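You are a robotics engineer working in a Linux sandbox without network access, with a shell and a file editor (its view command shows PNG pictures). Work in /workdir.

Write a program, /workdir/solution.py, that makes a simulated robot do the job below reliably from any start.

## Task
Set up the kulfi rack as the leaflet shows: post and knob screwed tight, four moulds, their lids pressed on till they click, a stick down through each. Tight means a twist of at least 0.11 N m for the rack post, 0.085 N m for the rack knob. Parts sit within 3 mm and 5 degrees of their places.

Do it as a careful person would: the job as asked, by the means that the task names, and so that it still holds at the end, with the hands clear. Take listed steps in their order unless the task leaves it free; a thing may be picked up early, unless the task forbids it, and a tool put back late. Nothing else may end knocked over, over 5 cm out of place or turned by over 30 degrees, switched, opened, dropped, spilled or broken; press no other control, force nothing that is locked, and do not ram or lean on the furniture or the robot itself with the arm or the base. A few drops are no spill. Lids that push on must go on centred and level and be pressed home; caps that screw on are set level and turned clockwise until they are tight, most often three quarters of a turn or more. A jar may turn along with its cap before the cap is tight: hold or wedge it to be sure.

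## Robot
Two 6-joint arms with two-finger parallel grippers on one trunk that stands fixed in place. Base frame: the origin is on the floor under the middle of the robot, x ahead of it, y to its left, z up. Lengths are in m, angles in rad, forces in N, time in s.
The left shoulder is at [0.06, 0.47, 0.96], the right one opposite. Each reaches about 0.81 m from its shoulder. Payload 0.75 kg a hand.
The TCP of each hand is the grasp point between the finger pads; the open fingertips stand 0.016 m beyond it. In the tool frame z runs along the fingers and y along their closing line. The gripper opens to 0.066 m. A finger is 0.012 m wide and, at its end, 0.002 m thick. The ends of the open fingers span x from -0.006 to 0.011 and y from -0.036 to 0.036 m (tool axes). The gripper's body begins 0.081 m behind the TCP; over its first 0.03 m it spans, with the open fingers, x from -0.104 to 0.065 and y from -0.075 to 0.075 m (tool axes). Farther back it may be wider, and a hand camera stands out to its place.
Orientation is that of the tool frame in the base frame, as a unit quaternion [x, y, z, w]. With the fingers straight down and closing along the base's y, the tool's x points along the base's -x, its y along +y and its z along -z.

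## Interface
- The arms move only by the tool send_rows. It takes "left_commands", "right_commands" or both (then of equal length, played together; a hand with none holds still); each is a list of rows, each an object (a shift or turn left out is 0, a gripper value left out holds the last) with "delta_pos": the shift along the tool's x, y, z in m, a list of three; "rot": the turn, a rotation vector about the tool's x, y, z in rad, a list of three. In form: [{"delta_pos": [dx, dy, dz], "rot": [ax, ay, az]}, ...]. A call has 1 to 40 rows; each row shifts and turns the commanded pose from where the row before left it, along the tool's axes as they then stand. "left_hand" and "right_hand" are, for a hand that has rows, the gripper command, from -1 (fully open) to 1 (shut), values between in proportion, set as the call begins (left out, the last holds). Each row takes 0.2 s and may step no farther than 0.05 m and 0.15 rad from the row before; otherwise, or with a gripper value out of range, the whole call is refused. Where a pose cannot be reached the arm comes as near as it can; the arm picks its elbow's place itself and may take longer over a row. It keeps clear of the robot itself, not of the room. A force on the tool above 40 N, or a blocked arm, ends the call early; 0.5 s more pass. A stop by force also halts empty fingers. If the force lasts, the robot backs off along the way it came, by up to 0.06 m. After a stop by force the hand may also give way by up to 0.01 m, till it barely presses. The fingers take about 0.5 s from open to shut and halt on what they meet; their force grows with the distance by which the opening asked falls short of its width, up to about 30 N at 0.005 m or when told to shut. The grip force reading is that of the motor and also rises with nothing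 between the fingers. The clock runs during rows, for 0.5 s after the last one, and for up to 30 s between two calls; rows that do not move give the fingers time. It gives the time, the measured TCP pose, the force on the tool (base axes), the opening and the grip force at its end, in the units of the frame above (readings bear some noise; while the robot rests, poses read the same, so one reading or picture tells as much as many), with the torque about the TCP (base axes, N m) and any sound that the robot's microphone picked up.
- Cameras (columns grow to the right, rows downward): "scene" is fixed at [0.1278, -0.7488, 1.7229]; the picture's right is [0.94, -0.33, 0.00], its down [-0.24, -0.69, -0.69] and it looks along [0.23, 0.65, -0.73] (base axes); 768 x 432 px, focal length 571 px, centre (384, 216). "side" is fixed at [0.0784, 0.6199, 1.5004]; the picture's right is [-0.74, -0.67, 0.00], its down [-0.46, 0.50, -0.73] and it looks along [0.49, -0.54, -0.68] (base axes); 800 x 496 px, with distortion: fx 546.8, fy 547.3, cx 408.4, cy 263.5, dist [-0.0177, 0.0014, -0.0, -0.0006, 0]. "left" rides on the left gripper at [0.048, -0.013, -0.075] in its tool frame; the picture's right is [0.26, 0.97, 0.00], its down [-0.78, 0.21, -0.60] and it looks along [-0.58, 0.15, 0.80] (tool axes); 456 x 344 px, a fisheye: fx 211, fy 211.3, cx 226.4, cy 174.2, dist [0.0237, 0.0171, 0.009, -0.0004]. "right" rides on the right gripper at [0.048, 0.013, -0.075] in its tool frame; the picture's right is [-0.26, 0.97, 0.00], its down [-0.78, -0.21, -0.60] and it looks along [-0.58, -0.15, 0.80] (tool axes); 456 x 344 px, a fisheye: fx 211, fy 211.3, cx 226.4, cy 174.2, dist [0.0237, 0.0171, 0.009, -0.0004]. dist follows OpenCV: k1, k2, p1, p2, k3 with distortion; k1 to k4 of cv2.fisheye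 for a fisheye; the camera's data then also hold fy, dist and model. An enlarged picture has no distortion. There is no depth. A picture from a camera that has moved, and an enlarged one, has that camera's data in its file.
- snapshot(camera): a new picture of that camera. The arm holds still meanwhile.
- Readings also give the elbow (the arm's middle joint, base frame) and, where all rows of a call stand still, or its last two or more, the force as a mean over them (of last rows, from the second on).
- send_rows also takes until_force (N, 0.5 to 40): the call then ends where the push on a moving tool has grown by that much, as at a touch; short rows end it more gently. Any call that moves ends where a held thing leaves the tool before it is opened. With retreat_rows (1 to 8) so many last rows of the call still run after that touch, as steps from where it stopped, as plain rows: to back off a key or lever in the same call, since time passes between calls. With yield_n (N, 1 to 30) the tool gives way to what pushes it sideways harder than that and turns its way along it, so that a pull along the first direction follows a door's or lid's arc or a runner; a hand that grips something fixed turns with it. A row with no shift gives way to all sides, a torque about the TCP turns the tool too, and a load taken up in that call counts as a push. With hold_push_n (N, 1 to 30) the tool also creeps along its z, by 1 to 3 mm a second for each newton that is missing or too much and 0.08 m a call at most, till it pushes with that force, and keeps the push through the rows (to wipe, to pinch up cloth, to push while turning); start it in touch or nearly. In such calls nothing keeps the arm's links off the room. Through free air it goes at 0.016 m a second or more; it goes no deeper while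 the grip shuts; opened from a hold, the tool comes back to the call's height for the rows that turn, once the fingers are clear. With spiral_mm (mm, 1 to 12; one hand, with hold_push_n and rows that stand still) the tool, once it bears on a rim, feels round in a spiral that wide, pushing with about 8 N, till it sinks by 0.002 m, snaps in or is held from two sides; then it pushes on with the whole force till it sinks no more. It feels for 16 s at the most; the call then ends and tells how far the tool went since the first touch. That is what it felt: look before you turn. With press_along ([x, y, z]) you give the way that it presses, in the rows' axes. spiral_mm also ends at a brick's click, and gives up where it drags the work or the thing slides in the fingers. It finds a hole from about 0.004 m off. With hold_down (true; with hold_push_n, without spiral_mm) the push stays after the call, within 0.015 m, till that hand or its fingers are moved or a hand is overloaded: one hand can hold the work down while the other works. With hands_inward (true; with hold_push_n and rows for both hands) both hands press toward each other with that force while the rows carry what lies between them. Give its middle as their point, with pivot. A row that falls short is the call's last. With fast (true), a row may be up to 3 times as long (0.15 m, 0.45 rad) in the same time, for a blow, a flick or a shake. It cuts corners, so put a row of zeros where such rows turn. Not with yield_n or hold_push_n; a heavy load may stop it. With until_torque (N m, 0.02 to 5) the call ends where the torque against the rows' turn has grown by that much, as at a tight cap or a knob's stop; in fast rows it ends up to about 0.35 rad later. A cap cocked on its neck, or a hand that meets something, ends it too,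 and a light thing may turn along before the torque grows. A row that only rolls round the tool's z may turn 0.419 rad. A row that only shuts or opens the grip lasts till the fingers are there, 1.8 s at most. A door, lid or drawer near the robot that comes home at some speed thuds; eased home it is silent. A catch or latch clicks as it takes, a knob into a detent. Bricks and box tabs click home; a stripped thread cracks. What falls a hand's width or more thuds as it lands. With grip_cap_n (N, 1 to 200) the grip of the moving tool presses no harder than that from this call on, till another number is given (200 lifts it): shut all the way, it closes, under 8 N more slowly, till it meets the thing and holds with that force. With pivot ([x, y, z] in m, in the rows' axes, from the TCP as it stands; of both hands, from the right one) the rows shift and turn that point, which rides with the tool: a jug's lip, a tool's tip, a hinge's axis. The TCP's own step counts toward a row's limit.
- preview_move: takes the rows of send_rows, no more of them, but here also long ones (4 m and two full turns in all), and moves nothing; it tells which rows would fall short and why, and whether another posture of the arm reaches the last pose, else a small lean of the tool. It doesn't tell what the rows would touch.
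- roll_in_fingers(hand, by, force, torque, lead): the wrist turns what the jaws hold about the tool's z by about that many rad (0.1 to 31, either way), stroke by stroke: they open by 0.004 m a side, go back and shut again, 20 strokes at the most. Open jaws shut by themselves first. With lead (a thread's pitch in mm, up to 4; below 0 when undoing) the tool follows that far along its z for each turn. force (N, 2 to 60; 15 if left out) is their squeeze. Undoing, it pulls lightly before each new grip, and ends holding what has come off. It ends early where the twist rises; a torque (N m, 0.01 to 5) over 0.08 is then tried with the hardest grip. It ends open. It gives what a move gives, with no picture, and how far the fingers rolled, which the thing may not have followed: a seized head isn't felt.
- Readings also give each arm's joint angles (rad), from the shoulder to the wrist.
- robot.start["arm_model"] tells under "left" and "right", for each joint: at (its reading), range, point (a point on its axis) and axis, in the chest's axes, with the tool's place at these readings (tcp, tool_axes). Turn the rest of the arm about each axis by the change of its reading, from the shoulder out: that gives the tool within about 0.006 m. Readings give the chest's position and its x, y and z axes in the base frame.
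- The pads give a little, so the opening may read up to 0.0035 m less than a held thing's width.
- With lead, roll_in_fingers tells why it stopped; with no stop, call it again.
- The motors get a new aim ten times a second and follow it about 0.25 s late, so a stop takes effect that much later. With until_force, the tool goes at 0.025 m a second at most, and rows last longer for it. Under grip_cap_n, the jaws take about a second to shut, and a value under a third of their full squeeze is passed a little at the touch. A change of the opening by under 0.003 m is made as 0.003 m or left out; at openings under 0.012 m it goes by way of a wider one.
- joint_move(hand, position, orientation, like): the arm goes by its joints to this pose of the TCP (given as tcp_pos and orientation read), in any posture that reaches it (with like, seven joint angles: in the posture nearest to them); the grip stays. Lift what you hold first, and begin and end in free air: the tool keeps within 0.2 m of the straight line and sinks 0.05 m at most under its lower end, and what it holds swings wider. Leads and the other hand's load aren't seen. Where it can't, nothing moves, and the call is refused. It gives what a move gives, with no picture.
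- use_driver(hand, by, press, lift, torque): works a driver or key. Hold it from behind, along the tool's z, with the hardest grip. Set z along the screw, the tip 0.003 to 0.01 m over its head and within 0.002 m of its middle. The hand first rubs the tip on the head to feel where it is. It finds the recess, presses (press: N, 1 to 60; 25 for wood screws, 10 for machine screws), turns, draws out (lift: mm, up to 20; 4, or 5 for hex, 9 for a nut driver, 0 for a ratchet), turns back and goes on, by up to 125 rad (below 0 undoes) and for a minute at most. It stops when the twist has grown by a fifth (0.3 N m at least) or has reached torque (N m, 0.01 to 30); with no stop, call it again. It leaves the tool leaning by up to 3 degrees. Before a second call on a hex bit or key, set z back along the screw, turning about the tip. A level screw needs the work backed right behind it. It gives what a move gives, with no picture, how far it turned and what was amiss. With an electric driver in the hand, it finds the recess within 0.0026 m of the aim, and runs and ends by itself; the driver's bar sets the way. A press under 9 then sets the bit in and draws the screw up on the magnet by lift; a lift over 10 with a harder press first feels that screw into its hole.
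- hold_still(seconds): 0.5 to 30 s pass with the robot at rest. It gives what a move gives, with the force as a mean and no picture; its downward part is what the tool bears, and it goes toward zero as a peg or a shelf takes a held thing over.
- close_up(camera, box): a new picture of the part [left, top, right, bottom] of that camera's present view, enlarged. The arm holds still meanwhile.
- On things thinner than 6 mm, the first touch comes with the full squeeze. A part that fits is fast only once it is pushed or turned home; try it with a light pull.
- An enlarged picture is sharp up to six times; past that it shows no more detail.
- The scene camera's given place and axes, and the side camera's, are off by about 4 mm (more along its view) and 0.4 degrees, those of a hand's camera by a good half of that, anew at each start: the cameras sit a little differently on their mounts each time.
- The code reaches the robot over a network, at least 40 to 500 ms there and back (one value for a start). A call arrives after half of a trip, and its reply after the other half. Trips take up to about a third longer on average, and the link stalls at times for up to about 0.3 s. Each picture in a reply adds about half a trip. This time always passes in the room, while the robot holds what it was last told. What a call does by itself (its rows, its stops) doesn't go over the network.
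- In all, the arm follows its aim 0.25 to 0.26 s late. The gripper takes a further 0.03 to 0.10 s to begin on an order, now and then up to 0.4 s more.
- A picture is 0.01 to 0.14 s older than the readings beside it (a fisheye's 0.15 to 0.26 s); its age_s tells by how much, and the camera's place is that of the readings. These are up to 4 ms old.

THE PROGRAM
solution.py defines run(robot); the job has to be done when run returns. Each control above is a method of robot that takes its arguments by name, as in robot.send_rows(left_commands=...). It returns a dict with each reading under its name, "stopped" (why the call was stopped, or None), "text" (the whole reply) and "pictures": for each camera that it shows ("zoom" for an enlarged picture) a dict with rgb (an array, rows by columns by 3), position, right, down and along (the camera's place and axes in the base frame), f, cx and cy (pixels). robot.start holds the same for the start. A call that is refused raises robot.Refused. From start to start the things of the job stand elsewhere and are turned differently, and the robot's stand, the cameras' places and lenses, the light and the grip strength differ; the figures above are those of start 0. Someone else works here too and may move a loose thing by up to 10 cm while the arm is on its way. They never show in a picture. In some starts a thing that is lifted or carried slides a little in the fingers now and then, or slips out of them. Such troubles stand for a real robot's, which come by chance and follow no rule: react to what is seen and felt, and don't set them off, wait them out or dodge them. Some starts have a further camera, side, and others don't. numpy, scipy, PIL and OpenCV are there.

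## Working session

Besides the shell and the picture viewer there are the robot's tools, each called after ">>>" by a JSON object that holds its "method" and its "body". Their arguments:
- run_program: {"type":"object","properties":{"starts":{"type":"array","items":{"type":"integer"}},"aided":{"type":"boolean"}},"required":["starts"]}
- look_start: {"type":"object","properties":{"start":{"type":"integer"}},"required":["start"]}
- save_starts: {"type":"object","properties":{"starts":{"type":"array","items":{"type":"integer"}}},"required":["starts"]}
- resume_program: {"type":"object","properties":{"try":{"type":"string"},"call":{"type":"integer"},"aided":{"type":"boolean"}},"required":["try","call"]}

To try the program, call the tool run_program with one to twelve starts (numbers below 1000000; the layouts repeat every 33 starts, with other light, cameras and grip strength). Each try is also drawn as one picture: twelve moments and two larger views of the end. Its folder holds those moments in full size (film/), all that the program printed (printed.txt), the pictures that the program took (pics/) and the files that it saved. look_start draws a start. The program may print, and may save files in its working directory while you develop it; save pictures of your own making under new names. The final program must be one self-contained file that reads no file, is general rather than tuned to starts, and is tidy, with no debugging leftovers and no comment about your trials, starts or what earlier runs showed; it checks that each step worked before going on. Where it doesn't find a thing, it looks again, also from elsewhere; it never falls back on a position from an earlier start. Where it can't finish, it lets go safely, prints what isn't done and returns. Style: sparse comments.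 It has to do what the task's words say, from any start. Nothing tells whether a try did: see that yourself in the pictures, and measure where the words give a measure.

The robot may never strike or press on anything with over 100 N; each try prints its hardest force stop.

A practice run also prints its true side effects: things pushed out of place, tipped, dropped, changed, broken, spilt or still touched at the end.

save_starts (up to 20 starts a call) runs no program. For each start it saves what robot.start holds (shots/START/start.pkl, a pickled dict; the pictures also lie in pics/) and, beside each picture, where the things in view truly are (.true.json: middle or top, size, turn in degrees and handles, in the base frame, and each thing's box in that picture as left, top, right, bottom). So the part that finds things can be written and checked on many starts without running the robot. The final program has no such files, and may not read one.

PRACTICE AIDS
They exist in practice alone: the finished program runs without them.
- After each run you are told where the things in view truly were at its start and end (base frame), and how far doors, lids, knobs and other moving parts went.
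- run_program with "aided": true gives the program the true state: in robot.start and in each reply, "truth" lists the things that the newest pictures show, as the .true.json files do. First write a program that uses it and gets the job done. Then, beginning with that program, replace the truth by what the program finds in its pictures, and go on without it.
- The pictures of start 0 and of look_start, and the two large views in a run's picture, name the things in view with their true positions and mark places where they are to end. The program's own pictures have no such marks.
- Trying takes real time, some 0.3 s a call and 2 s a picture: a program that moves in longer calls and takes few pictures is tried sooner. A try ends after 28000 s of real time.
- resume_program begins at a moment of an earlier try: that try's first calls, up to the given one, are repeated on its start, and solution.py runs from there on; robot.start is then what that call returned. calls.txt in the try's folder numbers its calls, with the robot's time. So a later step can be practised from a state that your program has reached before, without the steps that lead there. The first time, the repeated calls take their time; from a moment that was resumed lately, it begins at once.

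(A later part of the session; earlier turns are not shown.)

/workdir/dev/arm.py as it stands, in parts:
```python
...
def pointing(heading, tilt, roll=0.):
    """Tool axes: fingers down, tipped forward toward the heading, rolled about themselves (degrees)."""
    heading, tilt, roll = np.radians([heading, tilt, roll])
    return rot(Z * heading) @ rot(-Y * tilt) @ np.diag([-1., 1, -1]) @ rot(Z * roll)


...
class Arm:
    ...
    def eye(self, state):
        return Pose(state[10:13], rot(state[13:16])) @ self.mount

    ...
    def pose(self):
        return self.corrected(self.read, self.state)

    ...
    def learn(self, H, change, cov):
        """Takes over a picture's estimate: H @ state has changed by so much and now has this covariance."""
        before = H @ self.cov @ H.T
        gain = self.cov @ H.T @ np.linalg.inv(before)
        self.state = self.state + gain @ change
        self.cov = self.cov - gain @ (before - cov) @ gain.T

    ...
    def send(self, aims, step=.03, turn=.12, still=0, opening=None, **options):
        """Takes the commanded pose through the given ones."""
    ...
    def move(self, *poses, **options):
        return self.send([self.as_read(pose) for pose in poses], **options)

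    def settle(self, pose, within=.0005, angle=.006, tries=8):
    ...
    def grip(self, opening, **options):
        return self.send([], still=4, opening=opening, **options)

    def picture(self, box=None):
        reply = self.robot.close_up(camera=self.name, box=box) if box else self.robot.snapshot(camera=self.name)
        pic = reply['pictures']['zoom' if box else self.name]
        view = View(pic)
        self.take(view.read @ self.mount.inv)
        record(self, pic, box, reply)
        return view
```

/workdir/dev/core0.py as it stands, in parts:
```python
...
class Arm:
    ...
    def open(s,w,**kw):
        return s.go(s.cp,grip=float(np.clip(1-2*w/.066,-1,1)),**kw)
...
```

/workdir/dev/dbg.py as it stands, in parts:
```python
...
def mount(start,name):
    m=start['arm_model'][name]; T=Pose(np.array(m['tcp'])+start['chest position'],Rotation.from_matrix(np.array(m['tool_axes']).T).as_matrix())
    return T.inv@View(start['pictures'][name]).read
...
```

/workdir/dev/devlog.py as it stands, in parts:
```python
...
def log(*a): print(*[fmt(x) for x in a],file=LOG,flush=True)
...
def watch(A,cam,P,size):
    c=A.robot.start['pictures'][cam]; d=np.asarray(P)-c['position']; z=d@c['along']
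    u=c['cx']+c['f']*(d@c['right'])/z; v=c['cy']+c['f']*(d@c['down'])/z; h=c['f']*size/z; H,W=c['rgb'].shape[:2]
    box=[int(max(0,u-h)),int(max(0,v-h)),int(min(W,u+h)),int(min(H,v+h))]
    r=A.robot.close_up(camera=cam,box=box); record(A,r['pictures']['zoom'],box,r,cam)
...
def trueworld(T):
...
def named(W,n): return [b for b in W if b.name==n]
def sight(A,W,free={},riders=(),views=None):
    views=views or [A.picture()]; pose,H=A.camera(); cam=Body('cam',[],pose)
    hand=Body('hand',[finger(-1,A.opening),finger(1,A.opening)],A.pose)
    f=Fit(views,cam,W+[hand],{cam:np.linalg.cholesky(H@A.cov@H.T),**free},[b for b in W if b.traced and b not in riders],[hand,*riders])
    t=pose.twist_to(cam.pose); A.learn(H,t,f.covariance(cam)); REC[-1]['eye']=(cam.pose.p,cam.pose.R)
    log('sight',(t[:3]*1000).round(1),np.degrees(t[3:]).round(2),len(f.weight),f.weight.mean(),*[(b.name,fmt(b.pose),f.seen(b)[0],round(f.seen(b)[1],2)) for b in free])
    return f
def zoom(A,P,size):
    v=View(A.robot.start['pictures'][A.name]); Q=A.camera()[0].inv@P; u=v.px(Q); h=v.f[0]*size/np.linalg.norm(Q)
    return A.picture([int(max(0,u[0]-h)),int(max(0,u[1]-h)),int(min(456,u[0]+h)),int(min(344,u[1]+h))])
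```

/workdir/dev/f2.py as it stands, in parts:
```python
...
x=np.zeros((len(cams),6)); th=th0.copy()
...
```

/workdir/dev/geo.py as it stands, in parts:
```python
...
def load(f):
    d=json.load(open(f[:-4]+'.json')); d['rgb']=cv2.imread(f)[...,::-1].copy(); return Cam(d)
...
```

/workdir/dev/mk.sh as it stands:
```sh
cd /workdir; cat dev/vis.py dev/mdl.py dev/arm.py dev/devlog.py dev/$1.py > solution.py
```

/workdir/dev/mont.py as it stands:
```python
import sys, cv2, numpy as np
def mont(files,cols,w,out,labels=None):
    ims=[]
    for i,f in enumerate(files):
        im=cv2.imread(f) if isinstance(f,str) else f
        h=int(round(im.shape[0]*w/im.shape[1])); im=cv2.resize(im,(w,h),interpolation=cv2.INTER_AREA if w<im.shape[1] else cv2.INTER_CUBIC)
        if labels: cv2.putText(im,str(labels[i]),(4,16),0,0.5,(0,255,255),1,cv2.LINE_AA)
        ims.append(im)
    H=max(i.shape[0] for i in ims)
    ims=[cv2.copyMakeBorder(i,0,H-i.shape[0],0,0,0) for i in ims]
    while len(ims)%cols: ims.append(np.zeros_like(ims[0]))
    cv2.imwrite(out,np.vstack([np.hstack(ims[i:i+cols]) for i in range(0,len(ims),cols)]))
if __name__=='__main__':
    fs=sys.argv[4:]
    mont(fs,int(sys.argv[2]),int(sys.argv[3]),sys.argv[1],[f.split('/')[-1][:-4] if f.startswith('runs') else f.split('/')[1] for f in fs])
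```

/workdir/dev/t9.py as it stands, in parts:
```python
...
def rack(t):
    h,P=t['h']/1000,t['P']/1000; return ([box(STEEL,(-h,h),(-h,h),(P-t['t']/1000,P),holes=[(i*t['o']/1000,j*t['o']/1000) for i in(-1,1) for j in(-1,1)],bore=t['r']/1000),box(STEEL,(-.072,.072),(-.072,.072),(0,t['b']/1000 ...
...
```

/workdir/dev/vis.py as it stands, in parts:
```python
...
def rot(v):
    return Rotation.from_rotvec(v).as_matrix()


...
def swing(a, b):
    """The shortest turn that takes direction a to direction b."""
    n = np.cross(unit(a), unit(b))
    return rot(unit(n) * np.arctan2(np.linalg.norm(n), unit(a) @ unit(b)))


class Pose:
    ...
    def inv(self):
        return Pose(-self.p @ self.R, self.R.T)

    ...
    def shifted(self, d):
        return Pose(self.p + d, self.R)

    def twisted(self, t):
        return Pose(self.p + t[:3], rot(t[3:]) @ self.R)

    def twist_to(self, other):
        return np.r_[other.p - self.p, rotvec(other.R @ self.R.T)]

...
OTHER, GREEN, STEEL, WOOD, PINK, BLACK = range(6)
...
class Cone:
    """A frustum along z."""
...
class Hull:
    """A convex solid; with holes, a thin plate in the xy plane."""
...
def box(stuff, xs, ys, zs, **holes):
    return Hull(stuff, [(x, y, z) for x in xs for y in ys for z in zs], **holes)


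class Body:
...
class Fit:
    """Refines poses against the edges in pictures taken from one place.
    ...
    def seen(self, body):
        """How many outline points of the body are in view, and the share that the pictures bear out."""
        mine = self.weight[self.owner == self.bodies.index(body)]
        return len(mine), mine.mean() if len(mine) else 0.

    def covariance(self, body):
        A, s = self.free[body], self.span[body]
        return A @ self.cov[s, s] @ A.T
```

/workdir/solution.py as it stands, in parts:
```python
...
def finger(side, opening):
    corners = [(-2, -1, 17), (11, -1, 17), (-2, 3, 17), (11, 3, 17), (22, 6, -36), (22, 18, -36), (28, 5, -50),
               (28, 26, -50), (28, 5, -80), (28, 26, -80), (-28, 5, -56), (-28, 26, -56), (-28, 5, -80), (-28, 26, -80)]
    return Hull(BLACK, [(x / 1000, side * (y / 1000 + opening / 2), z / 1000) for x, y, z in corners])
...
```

View /tmp/a.png

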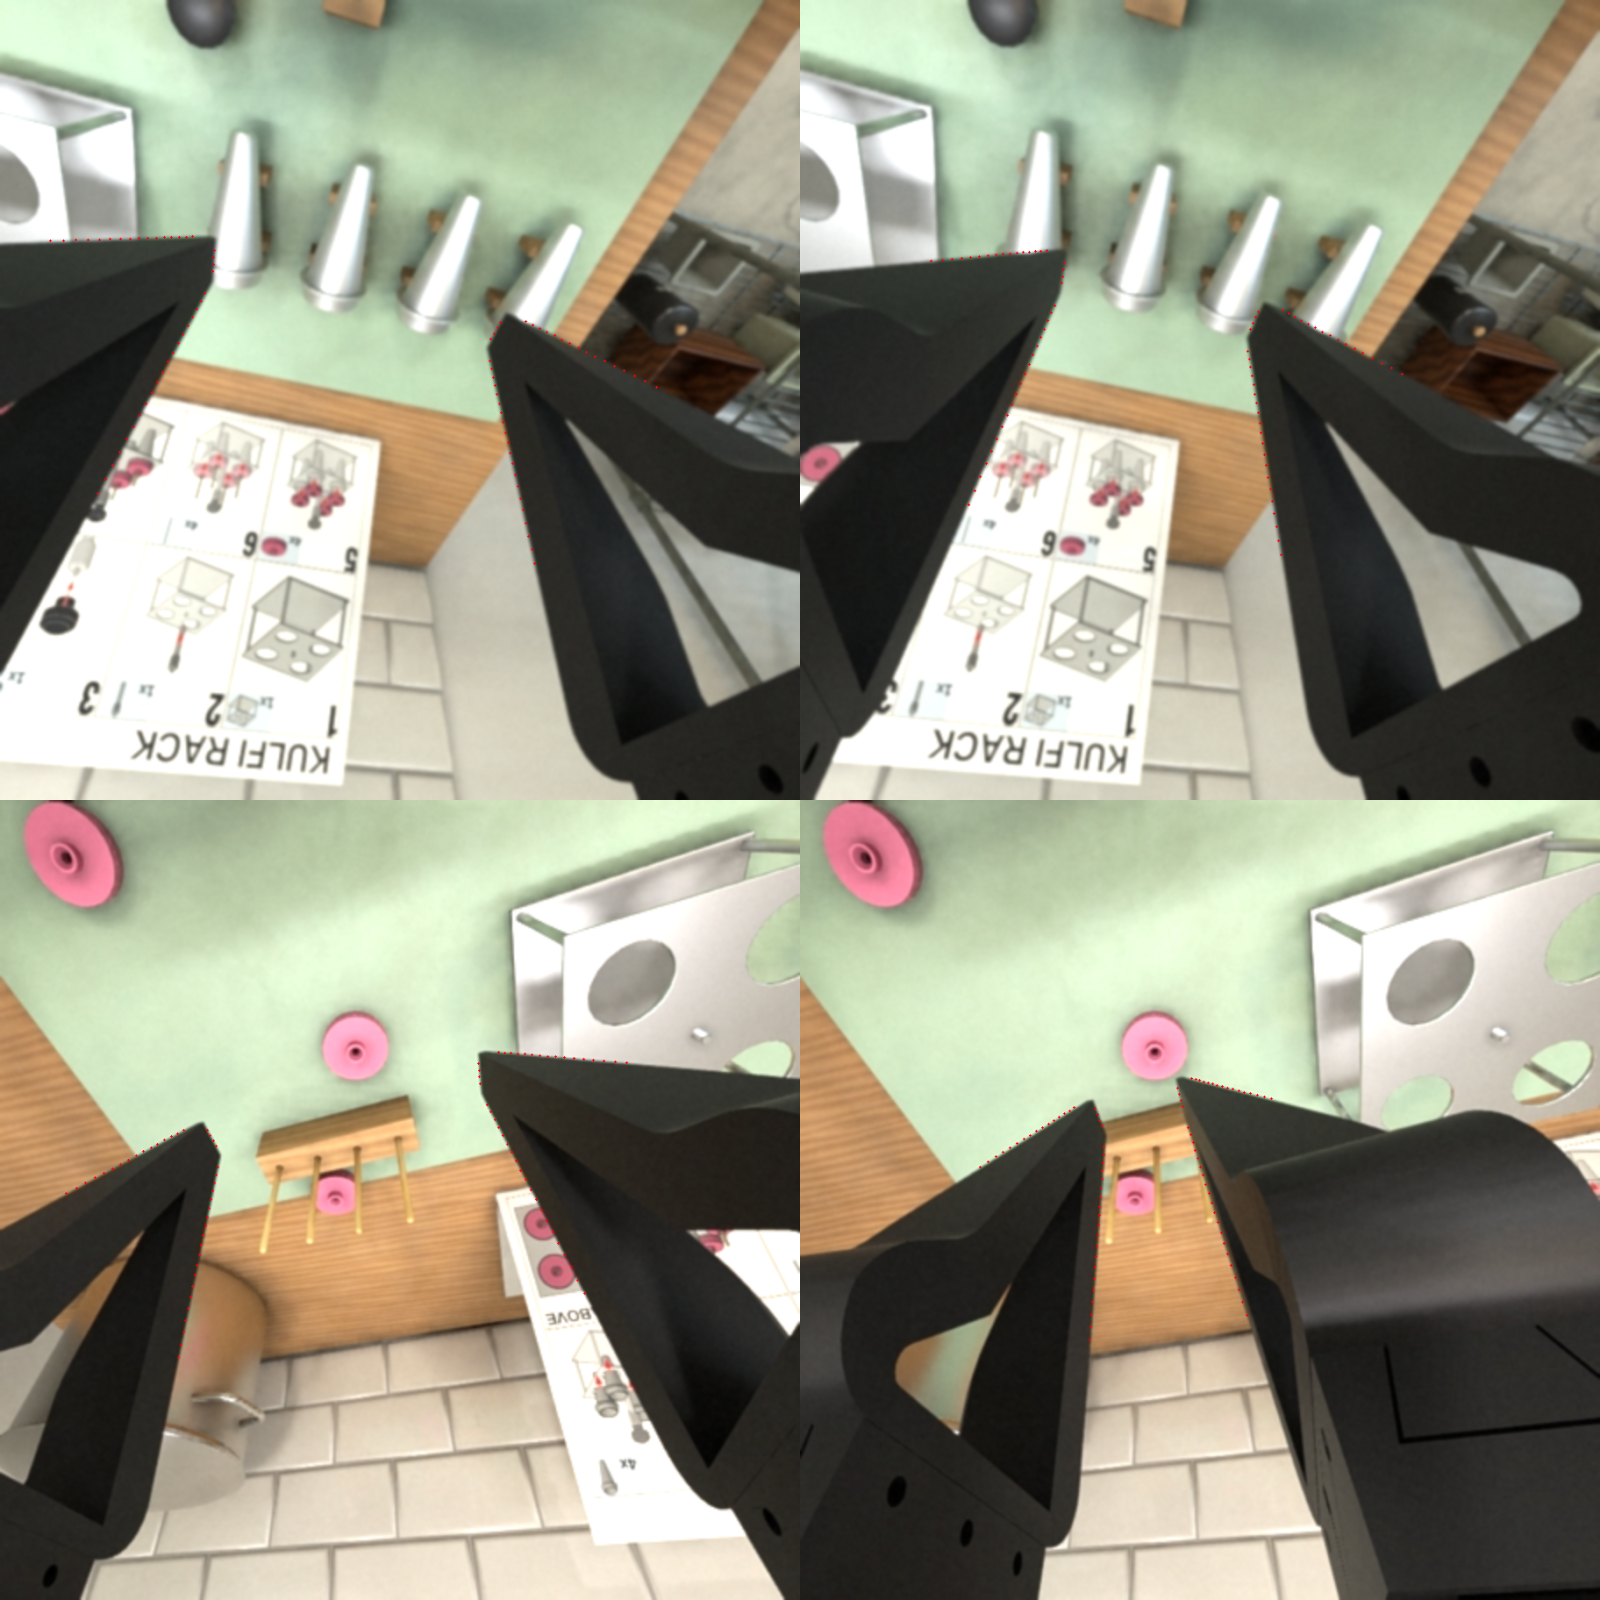

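```bash
cd /workdir/dev
cat > mdl.py <<'E'
def turned(stuff, *steps):
    """A lathed part from (z0, z1, r0[, r1]) in millimetres."""
    return [Cone(stuff, *np.array(step) / 1000) for step in steps]


BOARD_TOP = .742
PLATE = .0967
HOLES = [(i * .038, j * .038) for i in (-1, 1) for j in (-1, 1)]
RACK = ([box(STEEL, (-.072, .072), (-.072, .072), (PLATE - .0025, PLATE), holes=HOLES, bore=.0214),
         box(STEEL, (-.072, .072), (-.072, .072), (0, .005)), Cone(STEEL, PLATE, .105, .0025)]
        + [Cone(STEEL, .005, PLATE - .0025, .003, at=(i * .0665, j * .0665)) for i in (-1, 1) for j in (-1, 1)])
POST = turned(STEEL, (0, 70.5, 6.5), (70.5, 73.5, 10, 11), (73.5, 98, 11), (98, 100, 11, 10), (100, 109, 2.6))
KNOB = turned(BLACK, (0, 14, 9.2), (14, 25, 18), (25, 28.5, 18, 11), (28.5, 30, 11, 3))
MOULD = turned(STEEL, (-83, 0, 8.1, 20.8), (0, 2.7, 26), (2.7, 14, 22.1))
LID = turned(PINK, (0, 10, 25), (10, 13.8, 24.6), (13.8, 22, 7.2))
STICK = turned(WOOD, (0, 135, 2.5))
BOARD = [box(GREEN, (-.18, .18), (-.43, .43), (-.012, 0))]
BLOCKS = [box(WOOD, (-.131, -.099), (.184, .216), (0, .03)), box(WOOD, (.095, .125), (-.3025, -.1625), (0, .04))]
TABLE = [box(WOOD, (-.2, .42), (-.85, .45), (-.04, -.012))]


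def fingers(opening, *sections):
    """A pair of solids lofted through (z, x0, x1, y0, y1) in millimetres, y counted from the jaw."""
    corners = np.array([(x, y, z) for z, x0, x1, y0, y1 in sections for x in (x0, x1) for y in (y0, y1)]) / 1000
    return [Hull(BLACK, (corners + Y * opening / 2) * [1, side, 1]) for side in (-1, 1)]


TIPS = (16.03, -1.35, 8.43, .06, 2.11), (-20, -14.12, 15.81, 3.54, 17.57)
KNUCKLES = (-19, -15, 17, 3, 19), (-40, -23, 27, 5, 27), (-56, -29, 29, 6, 28), (-80, -29, 29, 6, 28)
E
python3 - <<'E'
import re
s=open('arm.py').read()
s=s.replace("return Pose(state[10:13], rot(state[13:16])) @ self.mount","return self.mount.twisted(state[10:16])")
open('arm.py','w').write(s)
s=open('devlog.py').read()
s=s.replace("hand=Body('hand',[finger(-1,A.opening),finger(1,A.opening)],A.pose)","hand=Body('hand',fingers(A.opening,*TIPS)+fingers(A.opening,*KNUCKLES),A.pose)")
s+='''
def calibrate(A,view=None):
    view=view or A.picture(); pose=A.eye(A.state); cam=Body('cam',[],pose); H=np.eye(len(A.state))[10:16]
    tips=Body('tips',fingers(A.opening,*TIPS),Pose()); rest=Body('rest',fingers(A.opening,*KNUCKLES),Pose())
    f=Fit([view],cam,[tips,rest],{cam:np.linalg.cholesky(H@A.cov@H.T)},[tips])
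    A.learn(H,pose.twist_to(cam.pose),f.covariance(cam)); log('mount',A.state[10:16]*1000,f.seen(tips),np.sqrt(np.diag(A.cov))[10:16]*1000)
    return view
def over(A,T,z=.97,**k):
    A.move(Pose([*A.pose.p[:2],max(A.pose.p[2],z)],A.pose.R),Pose([*T.p[:2],max(T.p[2],z)],T.R),T,**{'still':2,**k})
def lie(s=.003,a=.02): return np.diag([s,s,.0002,.002,.002,a])
def loose(s=.003,a=.03): return np.diag([s,s,s,a,a,a])
'''
open('devlog.py','w').write(s)
s=open('dbg.py').read()
s+='''
def show(run,idx,cols=4,w=456,out='/tmp/a.png'):
    R=pickle.load(open(f'/workdir/runs/{run}/rec.pkl','rb'))['rec']; idx=[i for i in idx if i<len(R)]
    mont([R[i]['pic']['rgb'][...,::-1].copy() for i in idx],cols,w,out,idx)
if __name__=='__main__' and len(sys.argv)>2: show(sys.argv[1],eval(sys.argv[2]),*map(int,sys.argv[3:]))
'''
open('dbg.py','w').write(s)
E
cat > e3.py <<'E'
def main(robot,L,R):
    W=trueworld(robot.start['truth']); B=W[0].pose
    post=named(W,'post')[0]; rack=named(W,'rack')[0]
    over(R,Pose([.36,-.2,.95],pointing(30,10))); sight(R,W,views=[calibrate(R)])
    over(L,Pose([.33,.25,.95],pointing(-30,10))); sight(L,W,views=[calibrate(L)])
    G=Pose(rack.pose@[-.038,0,PLATE+.004],pointing(0,20))
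    over(R,G.shifted(Z*.05),opening=.058); sight(R,W); R.settle(G.shifted(Z*.03),.001); sight(R,W)
    R.move(G,step=.01,still=1); R.settle(G,.001); R.grip(0); R.picture(); watch(R,'side',rack.pose@[0,0,.06],.14)
    d=np.array([.47,-.11,.742])-rack.pose.p
    R.move(G.shifted(d),step=.008,still=2); R.picture(); watch(R,'side',rack.pose@[0,0,.06]+d,.14); R.settle(G.shifted(d),.001)
    R.grip(.058); R.move(G.shifted(d+Z*.06),still=2); rack.pose=rack.pose.shifted(d); sight(R,W,{rack:lie(.005,.05)})
    log([t for t in REC[-1]['truth'] if 'kulfi rack' in t['name']])
    over(R,Pose([.33,-.3,1.0],pointing(45,0)))
    G=Pose(post.pose@[0,0,.087],pointing(-60,45))
    over(L,G.shifted(-G.z*.05),opening=.045); sight(L,W); L.settle(G.shifted(-G.z*.03),.001); sight(L,W)
    L.move(G,step=.01,still=1); L.settle(G,.001); L.picture(); L.grip(0); L.picture(); off=L.pose.inv@post.pose
    L.move(G.shifted(Z*.05),step=.008,still=2); post.pose=L.pose@off; sight(L,W,{post:loose()}); off=L.pose.inv@post.pose; log('off',off)
    watch(L,'side',post.pose@[0,0,.05],.1)
    def at(h):
        P=rack.pose@[0,0,PLATE+h]; Rr=pointing(-55,45); Rr=swing(Rr@off.z,Z)@Rr; return Pose(P-Rr@off.p,Rr)
    over(L,at(.03),z=.98); post.pose=L.pose@off; sight(L,W,{post:loose(.002,.02)}); off=L.pose.inv@post.pose; log('off',off)
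    L.settle(at(.012)); post.pose=L.pose@off; sight(L,W,{post:loose(.002,.02)}); off=L.pose.inv@post.pose; log('off',off)
    watch(L,'side',rack.pose@[0,0,.12],.06); watch(L,'scene',rack.pose@[0,0,.12],.06)
    T=Pose(rack.pose@[-.1,-.1,.13],pointing(45,20)); over(R,T); sight(R,W,{post:loose(.002,.02)}); zoom(R,rack.pose@[0,0,.11],.03)
    L.settle(at(.011)); zoom(R,rack.pose@[0,0,.11],.03)
    for i in range(5):
        L.send([L.aim.shifted(-Z*.004)],step=.002,still=2); zoom(R,rack.pose@[0,0,.11],.03)
    L.grip(.045); zoom(R,rack.pose@[0,0,.11],.03); L.move(L.pose.shifted(-L.pose.z*.06),still=2); R.picture(); watch(L,'side',rack.pose@[0,0,.12],.12)
    log([t for t in REC[-1]['truth'] if 'post' in t['name']])
E
sh mk.sh e3
```

```text
(no output)
```

>>> {"method": "run_program", "body": {"starts": [0], "aided": true}}

```text
start 0: the program ran to its end; ended at 131 s after 103 calls; force stops 0; side effects: none; picture: runs/008_start0/film.png
truly, at the start (base frame, m): kulfi mould middle [0.486, 0.13, 0.775], turned -90.0 degrees; bamboo stick middle [0.579, -0.2, 0.809], turned -90.0 degrees; kulfi mould middle [0.486, 0.205, 0.775], turned -90.0 degrees; bamboo stick middle [0.579, -0.235, 0.809], turned -90.0 degrees; kulfi mould middle [0.486, 0.28, 0.775], turned -90.0 degrees; bamboo stick middle [0.579, -0.27, 0.809], turned -90.0 degrees; kulfi mould middle [0.486, 0.355, 0.775], turned -90.0 degrees; bamboo stick middle [0.579, -0.305, 0.809], turned -90.0 degrees; rack post middle [0.354, 0.18, 0.796], turned -90.0 degrees; rack knob middle [0.32, 0.293, 0.757], turned 126.0 degrees; mould lid middle [0.36, -0.067, 0.753], turned -95.0 degrees; mould lid middle [0.525, -0.241, 0.753], turned 152.0 degrees; mould lid middle [0.57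, -0.376, 0.753], turned -75.0 degrees; mould lid middle [0.656, -0.266, 0.751], turned -172.0 degrees; kulfi rack middle [0.519, -0.02, 0.794], turned -90.0 degrees; green parts board middle [0.469, -0.02, 0.756], turned -90.0 degrees
truly, at the end (base frame, m): kulfi mould middle [0.482, 0.132, 0.775], turned -90.0 degrees; bamboo stick middle [0.577, -0.198, 0.809], turned -90.0 degrees; kulfi mould middle [0.482, 0.207, 0.775], turned -90.0 degrees; bamboo stick middle [0.577, -0.233, 0.809], turned -90.0 degrees; kulfi mould middle [0.481, 0.282, 0.775], turned -90.0 degrees; bamboo stick middle [0.577, -0.268, 0.809], turned -90.0 degrees; kulfi mould middle [0.481, 0.357, 0.775], turned -90.0 degrees; bamboo stick middle [0.578, -0.303, 0.809], turned -90.0 degrees; rack post middle [0.422, -0.088, 0.847], turned -144.0 degrees; rack knob middle [0.315, 0.294, 0.757], turned 127.0 degrees; mould lid middle [0.357, -0.066, 0.753], turned -95.0 degrees; mould lid middle [0.523, -0.239, 0.753], turned 152.0 degrees; mould lid middle [0.569, -0.374, 0.753], turned -75.0 degrees; mould lid middle [0.655, -0.264, 0.751], turned -173.0 degrees; kulfi rack middle [0.456, -0.11, 0.794], turned -89.0 degrees; green parts board middle [0.466, -0.018, 0.756], turned -90.0 degrees
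```

```bash
cd /workdir; cut -c1-260 runs/008_start0/log.txt | grep -v '^pic'; python3 dev/dbg.py 008_start0 'range(4,30)' 6 330
```

```text
4.9000 r send 21 {} [0.3615, -0.2035, 0.9498] lag [1.5, -3.5, -0.2] [-0.9, -0.5, 0.0] F [1.8, 1.7, 5.3] T [-0.24, 0.27, -0.02] op 0.0660 0 
mount [1.3155, -0.5994, -0.6537, -0.7288, 0.0714, 0.7799] (112, np.float64(0.7412479589284483)) [0.2709, 0.3901, 0.3489, 3.2506, 3.4576, 2.4431]
sight [-3.4, 2.3, -0.4] [0.14, -2.17, 3.59] 639 0.6228
8.6000 l send 11 {} [0.3286, 0.2485, 0.9516] lag [-1.4, -1.5, 1.6] [-0.2, 0.2, -0.1] F [2.8, -3.4, 2.2] T [0.3, 0.23, 0.04] op 0.0660 0 
mount [-0.846, 1.9118, -0.6155, -1.6517, -1.3907, 0.61] (105, np.float64(0.7499677353907445)) [0.2635, 0.3843, 0.3292, 3.2814, 3.4607, 2.3408]
sight [-2.6, -2.0, -0.4] [-1.12, -0.77, 0.89] 713 0.6310
12.9000 r send 14 {'right_hand': -0.7575757575757576} [0.4824, -0.0227, 0.8875] lag [1.2, -2.8, -5.2] [-1.0, 0.1, 0.1] F [4.4, 4.7, 4.6] T [-0.22, 0.27, -0.09] op 0.0580 0 
sight [1.8, -4.7, -3.2] [0.02, 0.64, 0.31] 894 0.5229
14.7000 r send 2 {} [0.4823, -0.0222, 0.8737] lag [2.5, -4.5, -3.9] [-1.2, -0.1, -0.3] F [4.3, 4.9, 4.7] T [-0.21, 0.25, -0.11] op 0.0580 0 
15.8000 r send 2 {} [0.4811, -0.02, 0.871] lag [2.5, -4.7, -5.7] [-1.0, -0.2, -0.4] F [4.2, 5.2, 4.0] T [-0.3, 0.14, -0.1] op 0.0580 0 
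17.0000 r send 2 {} [0.4799, -0.0193, 0.87] lag [1.3, -4.3, -8.5] [-1.0, -0.1, -0.4] F [-11.5, -14.4, 0.1] T [0.33, -0.16, 0.07] op 0.0580 0 
18.2000 r send 2 {} [0.4795, -0.0201, 0.8708] lag [-0.3, -4.6, -10.4] [-1.4, 0.2, -0.4] F [-15.0, -19.5, -1.8] T [0.28, -0.18, 0.04] op 0.0580 0 
19.3000 r send 2 {} [0.4803, -0.0182, 0.8723] lag [-1.1, -3.2, -10.8] [-1.3, 0.1, 0.1] F [3.9, 4.3, 2.9] T [-0.34, 0.14, -0.13] op 0.0580 0 
20.5000 r send 2 {} [0.4808, -0.0192, 0.8719] lag [-1.5, -2.8, -11.7] [-1.4, 0.3, 0.4] F [-7.0, -8.9, -0.3] T [0.28, -0.17, 0.09] op 0.0580 0 
21.6000 r send 2 {} [0.4816, -0.0202, 0.8723] lag [-1.1, -3.3, -12.2] [-1.7, 0.4, 0.4] F [-4.6, -6.1, 0.4] T [-0.17, 0.13, -0.04] op 0.0580 0 
22.8000 r send 2 {} [0.4815, -0.0201, 0.8723] lag [-0.8, -3.8, -12.7] [-1.9, 0.5, 0.2] F [-5.5, -6.6, -1.0] T [0.1, -0.18, 0.07] op 0.0580 0 
sight [0.0, -0.2, 0.0] [-0.03, 0.12, 0.03] 878 0.4929
25.3000 r send 6 {} [0.4824, -0.0219, 0.8397] lag [1.2, -2.3, -3.0] [-0.8, -0.2, -0.1] F [4.0, 4.0, 4.4] T [-0.21, 0.25, -0.14] op 0.0580 0 
26.5000 r send 2 {} [0.4812, -0.0219, 0.8378] lag [1.4, -4.3, -7.9] [-1.6, -0.0, -0.3] F [0.8, -0.2, 1.8] T [-0.17, 0.04, 0.0] op 0.0580 0 
27.7000 r send 2 {} [0.4794, -0.0204, 0.8351] lag [-0.3, -4.7, -15.5] [-1.8, 0.6, -0.2] F [9.3, 11.7, 0.7] T [-0.29, 0.18, -0.11] op 0.0580 0 
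28.8000 r send 2 {} [0.4793, -0.0207, 0.8351] lag [-2.0, -5.5, -23.0] [-2.2, 1.3, -0.0] F [0.2, 0.2, -3.3] T [0.32, -0.13, 0.09] op 0.0580 0 
30.0000 r send 2 {} [0.4817, -0.0217, 0.836] lag [-1.3, -7.4, -29.7] [-2.9, 1.2, 0.1] F [17.2, 19.9, -2.1] T [-0.23, 0.26, -0.06] op 0.0580 0 
31.1000 r send 2 {} [0.4796, -0.0204, 0.8386] lag [-2.8, -8.0, -33.8] [-3.1, 1.6, 0.0] F [6.4, 7.3, -4.5] T [-0.02, -0.04, 0.01] op 0.0580 0 
32.2000 r send 2 {} [0.4801, -0.02, 0.8397] lag [-3.7, -8.1, -36.7] [-3.3, 1.9, 0.0] F [-1.7, -3.1, -6.8] T [0.23, -0.1, 0.07] op 0.0580 0 
33.4000 r send 2 {} [0.4824, -0.02, 0.8453] lag [-2.4, -8.4, -34.2] [-3.2, 1.4, -0.0] F [4.7, 5.3, -5.7] T [0.08, 0.02, -0.02] op 0.0580 0 
34.5000 r send 2 {} [0.4822, -0.0199, 0.8459] lag [-1.2, -8.6, -31.0] [-3.2, 1.0, -0.1] F [0.1, -0.5, -4.2] T [0.12, -0.17, 0.08] op 0.0580 0 
36.3000 r send 4 {'right_hand': 1.0} [0.482, -0.0197, 0.8464] lag [-1.4, -8.4, -30.5] [-3.1, 1.1, 0.0] F [0.6, -0.7, -0.9] T [-0.01, -0.16, 0.09] op 0.0333 30 
41.2000 r send 17 {} [0.4366, -0.1016, 0.847] lag [4.7, 7.8, 4.2] [0.3, -1.5, 1.1] F [10.3, 16.1, 7.8] T [0.01, -0.02, 0.08] op 0.0333 30 
43.4000 r send 2 {} [0.4329, -0.1097, 0.847] lag [5.9, 8.1, 8.8] [0.6, -2.2, 1.4] F [7.1, 12.2, 10.2] T [-0.04, -0.21, 0.12] op 0.0334 30 
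44.6000 r send 2 {} [0.4328, -0.1098, 0.847] lag [6.8, 8.3, 13.0] [0.9, -2.8, 1.7] F [0.2, 4.3, 12.3] T [0.13, -0.34, 0.26] op 0.0333 30 
45.8000 r send 2 {} [0.4324, -0.1102, 0.8471] lag [7.2, 8.1, 17.4] [1.3, -3.0, 1.7] F [-0.9, 1.5, 14.1] T [0.15, -0.28, 0.32] op 0.0333 30 
47.0000 r send 2 {} [0.4325, -0.1101, 0.847] lag [7.7, 7.9, 21.7] [1.4, -2.9, 1.6] F [-4.4, -2.0, 20.0] T [0.22, -0.19, 0.21] op 0.0333 30 
48.2000 r send 2 {} [0.4326, -0.1101, 0.8469] lag [8.3, 7.8, 25.8] [1.5, -2.9, 1.4] F [-0.1, 4.0, 26.2] T [-0.15, 0.2, 0.19] op 0.0333 30 
49.4000 r send 2 {} [0.4327, -0.11, 0.8466] lag [8.9, 7.8, 29.7] [1.7, -3.1, 1.1] F [-4.5, -1.2, 28.2] T [0.01, 0.12, 0.13] op 0.0334 30 
50.6000 r send 2 {} [0.433, -0.11, 0.8444] lag [9.9, 7.6, 31.3] [1.7, -3.3, 1.0] F [-2.4, -1.0, 27.4] T [-0.2, 0.19, 0.05] op 0.0334 30 
51.7000 r send 2 {} [0.4333, -0.1103, 0.844] lag [11.2, 7.2, 32.6] [2.0, -3.7, 0.7] F [-0.6, 1.2, 30.0] T [-0.24, 0.12, -0.01] op 0.0333 30 
53.5000 r send 4 {'right_hand': -0.7575757575757576} [0.429, -0.1192, 0.8166] lag [6.6, -1.8, 5.3] [0.0, -1.4, 0.4] F [5.8, 3.9, 10.1] T [-0.37, 0.48, -0.11] op 0.0582 0 
55.4000 r send 6 {} [0.4318, -0.1164, 0.8777] lag [-0.3, -6.7, -24.9] [-2.6, 1.1, -0.3] F [1.4, 0.8, -6.7] T [0.18, -0.11, 0.01] op 0.0582 0 
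sight [0.7, 1.4, -0.7] [-0.02, -0.05, -0.17] 741 0.5827 ('rack', '<[0.4598, -0.1105, 0.742] z[-0.0, -0.002, 1.0]>', 524, np.float64(0.58))
[{'name': 'kulfi rack', 'centre': [0.458, -0.111, 0.794], 'size': [0.144, 0.144, 0.105], 'yaw': -89.0, 'tilt': 0, 'foot_top_z': [0.742, 0.847]}]
59.7000 r send 14 {} [0.3329, -0.2993, 0.9915] lag [3.1, 1.0, -8.9] [-1.4, 0.6, -0.0] F [9.6, 6.1, 0.5] T [0.12, -0.34, -0.05] op 0.0582 0 
63.2000 l send 14 {'left_hand': -0.36363636363636354} [0.3389, 0.2082, 0.8681] lag [2.5, -2.4, 4.3] [-0.5, -0.7, 0.3] F [0.6, -1.2, 4.7] T [0.33, -0.04, 0.12] op 0.0450 0 
sight [1.7, 0.3, -0.8] [0.16, -0.31, 0.27] 766 0.5314
65.1000 l send 2 {} [0.3404, 0.1999, 0.8461] lag [-1.2, 0.0, 0.2] [-0.3, -0.3, 0.5] F [-5.5, 5.6, 3.5] T [0.34, 0.02, 0.1] op 0.0450 0 
66.4000 l send 2 {} [0.3411, 0.1979, 0.8474] lag [-3.6, -0.4, -2.3] [0.1, 0.2, -0.1] F [-5.6, 1.6, -0.1] T [0.14, 0.05, 0.17] op 0.0450 0 
67.5000 l send 2 {} [0.3433, 0.1985, 0.8485] lag [-3.8, -0.3, -3.7] [0.1, 0.8, -0.2] F [-3.5, 1.1, -1.9] T [0.12, -0.03, 0.11] op 0.0450 0 
68.7000 l send 2 {} [0.3461, 0.1983, 0.8499] lag [-0.9, -0.4, -3.7] [-0.1, 0.7, 0.1] F [3.3, -2.2, -2.6] T [0.19, 0.0, 0.05] op 0.0450 0 
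69.9000 l send 2 {} [0.3428, 0.1979, 0.8485] lag [-1.5, -0.8, -5.0] [-0.1, 1.1, 0.1] F [5.4, -3.7, -7.2] T [-0.08, -0.01, 0.01] op 0.0450 0 
71.0000 l send 2 {} [0.3442, 0.1983, 0.851] lag [-0.7, -1.0, -3.9] [0.0, 0.7, 0.0] F [6.6, -3.1, -4.0] T [0.25, 0.01, 0.02] op 0.0450 0 
72.2000 l send 2 {} [0.3446, 0.1984, 0.8511] lag [0.6, -1.0, -2.7] [0.1, 0.2, 0.1] F [4.8, -3.6, -3.4] T [0.31, -0.02, 0.09] op 0.0450 0 
73.4000 l send 2 {} [0.3432, 0.1985, 0.8509] lag [0.6, -1.0, -1.6] [-0.2, -0.0, 0.4] F [5.6, -2.6, -1.7] T [0.4, 0.0, 0.1] op 0.0450 0 
sight [-0.1, -0.3, -0.5] [-0.02, -0.01, 0.04] 723 0.5254
75.7000 l send 5 {} [0.3531, 0.1805, 0.8319] lag [-0.9, 0.4, 3.3] [-0.1, -0.0, 0.3] F [-5.6, 4.8, 5.3] T [0.37, 0.03, 0.11] op 0.0450 0 
76.9000 l send 2 {} [0.3532, 0.1796, 0.8289] lag [-1.7, -0.0, 3.8] [-0.3, -0.1, 0.2] F [-4.1, 3.6, 5.5] T [0.33, 0.05, 0.05] op 0.0450 0 
78.0000 l send 2 {} [0.353, 0.1787, 0.8287] lag [-2.8, -1.4, 3.9] [-0.5, -0.0, -0.1] F [-6.8, 4.1, 3.7] T [0.04, 0.03, 0.05] op 0.0450 0 
79.2000 l send 2 {} [0.3546, 0.1802, 0.8286] lag [-2.2, -1.1, 3.9] [-0.5, 0.0, -0.3] F [-6.0, 2.3, 3.4] T [0.23, -0.02, 0.11] op 0.0450 0 
81.4000 l send 4 {'left_hand': 1.0} [0.3555, 0.1804, 0.8286] lag [-1.3, -1.0, 3.9] [-0.7, 0.1, 0.2] F [-3.0, 3.1, 3.2] T [-0.16, -0.02, -0.12] op 0.0208 30 
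84.3000 l send 9 {} [0.3493, 0.1823, 0.8685] lag [-4.7, 2.2, -10.1] [0.6, 1.2, 0.2] F [0.4, 0.6, -6.3] T [0.12, -0.01, 0.14] op 0.0208 30 
sight [4.0, -1.0, 0.1] [0.17, -0.05, -0.27] 584 0.5021 ('post', '<[0.3523, 0.1825, 0.7823] z[0.002, -0.014, 1.0]>', 133, np.float64(0.19))
off <[0.0594, 0.0007, 0.0617] z[-0.701, -0.015, -0.713]>
89.8000 l send 18 {} [0.4577, -0.1087, 0.958] lag [0.2, 0.0, 3.5] [0.0, 0.1, -0.0] F [2.9, -3.9, 4.2] T [0.27, 0.27, -0.06] op 0.0208 30 
sight [4.2, -0.4, -0.8] [0.04, -0.04, -0.38] 569 0.7021 ('post', '<[0.4593, -0.1084, 0.8735] z[0.023, -0.019, 1.0]>', 138, np.float64(0.44))
off <[0.0588, 0.0003, 0.0588] z[-0.722, -0.01, -0.692]>
91.5000 l send 2 {} [0.4632, -0.1113, 0.9414] lag [3.7, -1.5, 10.3] [-0.8, -0.5, 0.0] F [10.3, -13.2, 10.6] T [0.3, 0.29, 0.04] op 0.0208 31 
92.7000 l send 2 {} [0.4623, -0.1103, 0.9414] lag [7.2, -3.1, 17.8] [-1.7, -1.4, 0.2] F [10.4, -11.5, 8.2] T [-0.54, -0.33, 0.03] op 0.0208 30 
93.9000 l send 2 {} [0.4605, -0.1085, 0.9415] lag [9.0, -2.9, 25.5] [-2.3, -2.3, 0.0] F [11.0, -12.7, 12.7] T [-0.2, -0.41, 0.03] op 0.0208 30 
95.0000 l send 2 {} [0.4598, -0.1078, 0.9415] lag [10.1, -2.1, 33.1] [-2.5, -2.8, -0.0] F [4.9, -2.4, 13.2] T [-0.14, -0.36, -0.04] op 0.0208 30 
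96.2000 l send 2 {} [0.4597, -0.1079, 0.9415] lag [11.0, -1.3, 40.8] [-2.7, -3.2, -0.1] F [-3.8, 10.3, 13.9] T [0.01, -0.31, -0.05] op 0.0208 30 
97.3000 l send 2 {} [0.46, -0.1083, 0.9415] lag [1.3, 0.4, 7.6] [-0.4, -0.5, -0.0] F [2.4, 2.2, 19.4] T [0.55, -0.11, -0.03] op 0.0208 30 
98.5000 l send 2 {} [0.4601, -0.1089, 0.9415] lag [2.7, 0.0, 15.3] [-1.2, -0.9, -0.1] F [-7.5, 16.0, 18.0] T [-0.16, -0.59, -0.05] op 0.0208 30 
99.7000 l send 2 {} [0.4601, -0.109, 0.9415] lag [4.0, -0.4, 22.9] [-2.0, -1.3, 0.0] F [0.4, 6.0, 24.6] T [0.48, -0.21, -0.05] op 0.0208 29 
sight [0.8, -0.3, -0.4] [-0.03, 0.06, -0.15] 592 0.7055 ('post', '<[0.4628, -0.1118, 0.8578] z[-0.001, -0.004, 1.0]>', 142, np.float64(0.48))
off <[0.0577, 0.0012, 0.0597] z[-0.734, -0.016, -0.679]>
104.0000 r send 11 {} [0.3633, -0.2145, 0.8711] lag [2.7, -3.2, -0.8] [-0.8, -0.4, 0.0] F [1.9, 1.4, 6.2] T [-0.25, 0.27, 0.08] op 0.0582 0 
sight [-0.8, -2.2, -0.9] [0.1, -0.41, -0.39] 747 0.5769 ('post', '<[0.4649, -0.1137, 0.8559] z[-0.013, 0.01, 1.0]>', 92, np.float64(0.43))
106.3000 l send 2 {} [0.4589, -0.1099, 0.9332] lag [5.4, -2.3, 23.1] [-2.2, -1.3, 0.4] F [5.7, -3.3, 23.6] T [0.06, -0.29, -0.02] op 0.0215 30 
107.4000 l send 2 {} [0.449, -0.11, 0.9183] lag [-2.5, -5.8, 8.9] [-1.3, -0.0, -0.0] F [6.4, -8.2, 21.3] T [0.19, -0.16, 0.01] op 0.0179 30 
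108.6000 l send 2 {} [0.4497, -0.109, 0.9181] lag [-9.6, -8.2, -5.6] [-0.5, 1.1, -0.3] F [5.4, -9.2, 16.0] T [0.08, 0.04, 0.0] op 0.0179 30 
109.8000 l send 2 {} [0.4532, -0.1038, 0.9151] lag [-13.2, -5.5, -22.9] [1.2, 2.5, -0.2] F [-0.9, -0.6, 6.7] T [-0.07, -0.05, -0.07] op 0.0118 30 
110.9000 l send 2 {} [0.4578, -0.1008, 0.9149] lag [-12.0, 0.2, -40.4] [3.1, 3.5, 0.1] F [-6.7, 9.1, 0.7] T [0.03, 0.06, -0.01] op 0.0118 30 
112.2000 l send 2 {} [0.4578, -0.1035, 0.9184] lag [1.2, 2.9, -14.1] [1.1, 0.9, 0.1] F [-5.2, 8.9, -2.2] T [0.3, 0.27, 0.03] op 0.0118 29 
113.4000 l send 2 {} [0.4571, -0.1063, 0.9206] lag [1.7, 2.9, -26.1] [1.6, 1.3, 0.2] F [-2.1, 3.6, -5.0] T [0.04, 0.08, -0.03] op 0.0118 30 
114.6000 l send 2 {} [0.4569, -0.1078, 0.9246] lag [2.1, 1.4, -34.0] [1.9, 1.4, 0.1] F [-0.4, 0.8, -8.2] T [-0.24, -0.23, -0.01] op 0.0118 30 
116.8000 l send 5 {} [0.4567, -0.1081, 0.9259] lag [2.0, 1.1, -28.7] [1.7, 1.2, 0.0] F [13.2, -20.2, -2.0] T [0.36, 0.16, 0.01] op 0.0120 30 
118.9000 l send 5 {} [0.4565, -0.1075, 0.9247] lag [1.8, 1.6, -25.9] [1.5, 1.2, 0.0] F [11.9, -18.5, -1.9] T [0.34, 0.22, 0.02] op 0.0120 30 
121.1000 l send 5 {} [0.4563, -0.1076, 0.9238] lag [1.6, 1.5, -22.9] [1.5, 1.0, -0.0] F [4.7, -7.6, -2.8] T [0.29, 0.18, 0.0] op 0.0118 30 
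123.3000 l send 5 {} [0.4564, -0.1079, 0.9229] lag [1.7, 1.2, -19.8] [1.1, 0.8, -0.0] F [10.3, -15.2, -0.7] T [0.27, 0.21, 0.04] op 0.0118 30 
125.5000 l send 5 {} [0.4561, -0.1074, 0.9211] lag [1.4, 1.6, -17.6] [0.9, 0.7, -0.0] F [9.3, -13.9, -0.4] T [0.31, 0.22, 0.03] op 0.0118 31 
128.6000 l send 4 {'left_hand': -0.36363636363636354} [0.4561, -0.1073, 0.9212] lag [1.4, 1.7, -17.5] [1.0, 0.7, -0.2] F [-1.3, 2.7, -1.2] T [-0.22, -0.05, -0.02] op 0.0449 0 
130.6000 l send 4 {} [0.4315, -0.0711, 0.9383] lag [0.7, -0.9, -22.8] [1.2, 0.9, -0.1] F [10.7, -15.7, -1.3] T [0.3, 0.17, -0.01] op 0.0449 0 
[{'name': 'rack post', 'centre': [0.422, -0.088, 0.847], 'size': [0.022, 0.022, 0.109], 'yaw': -144.0, 'tilt': 87, 'foot_top_z': [0.831, 0.862]}]
```

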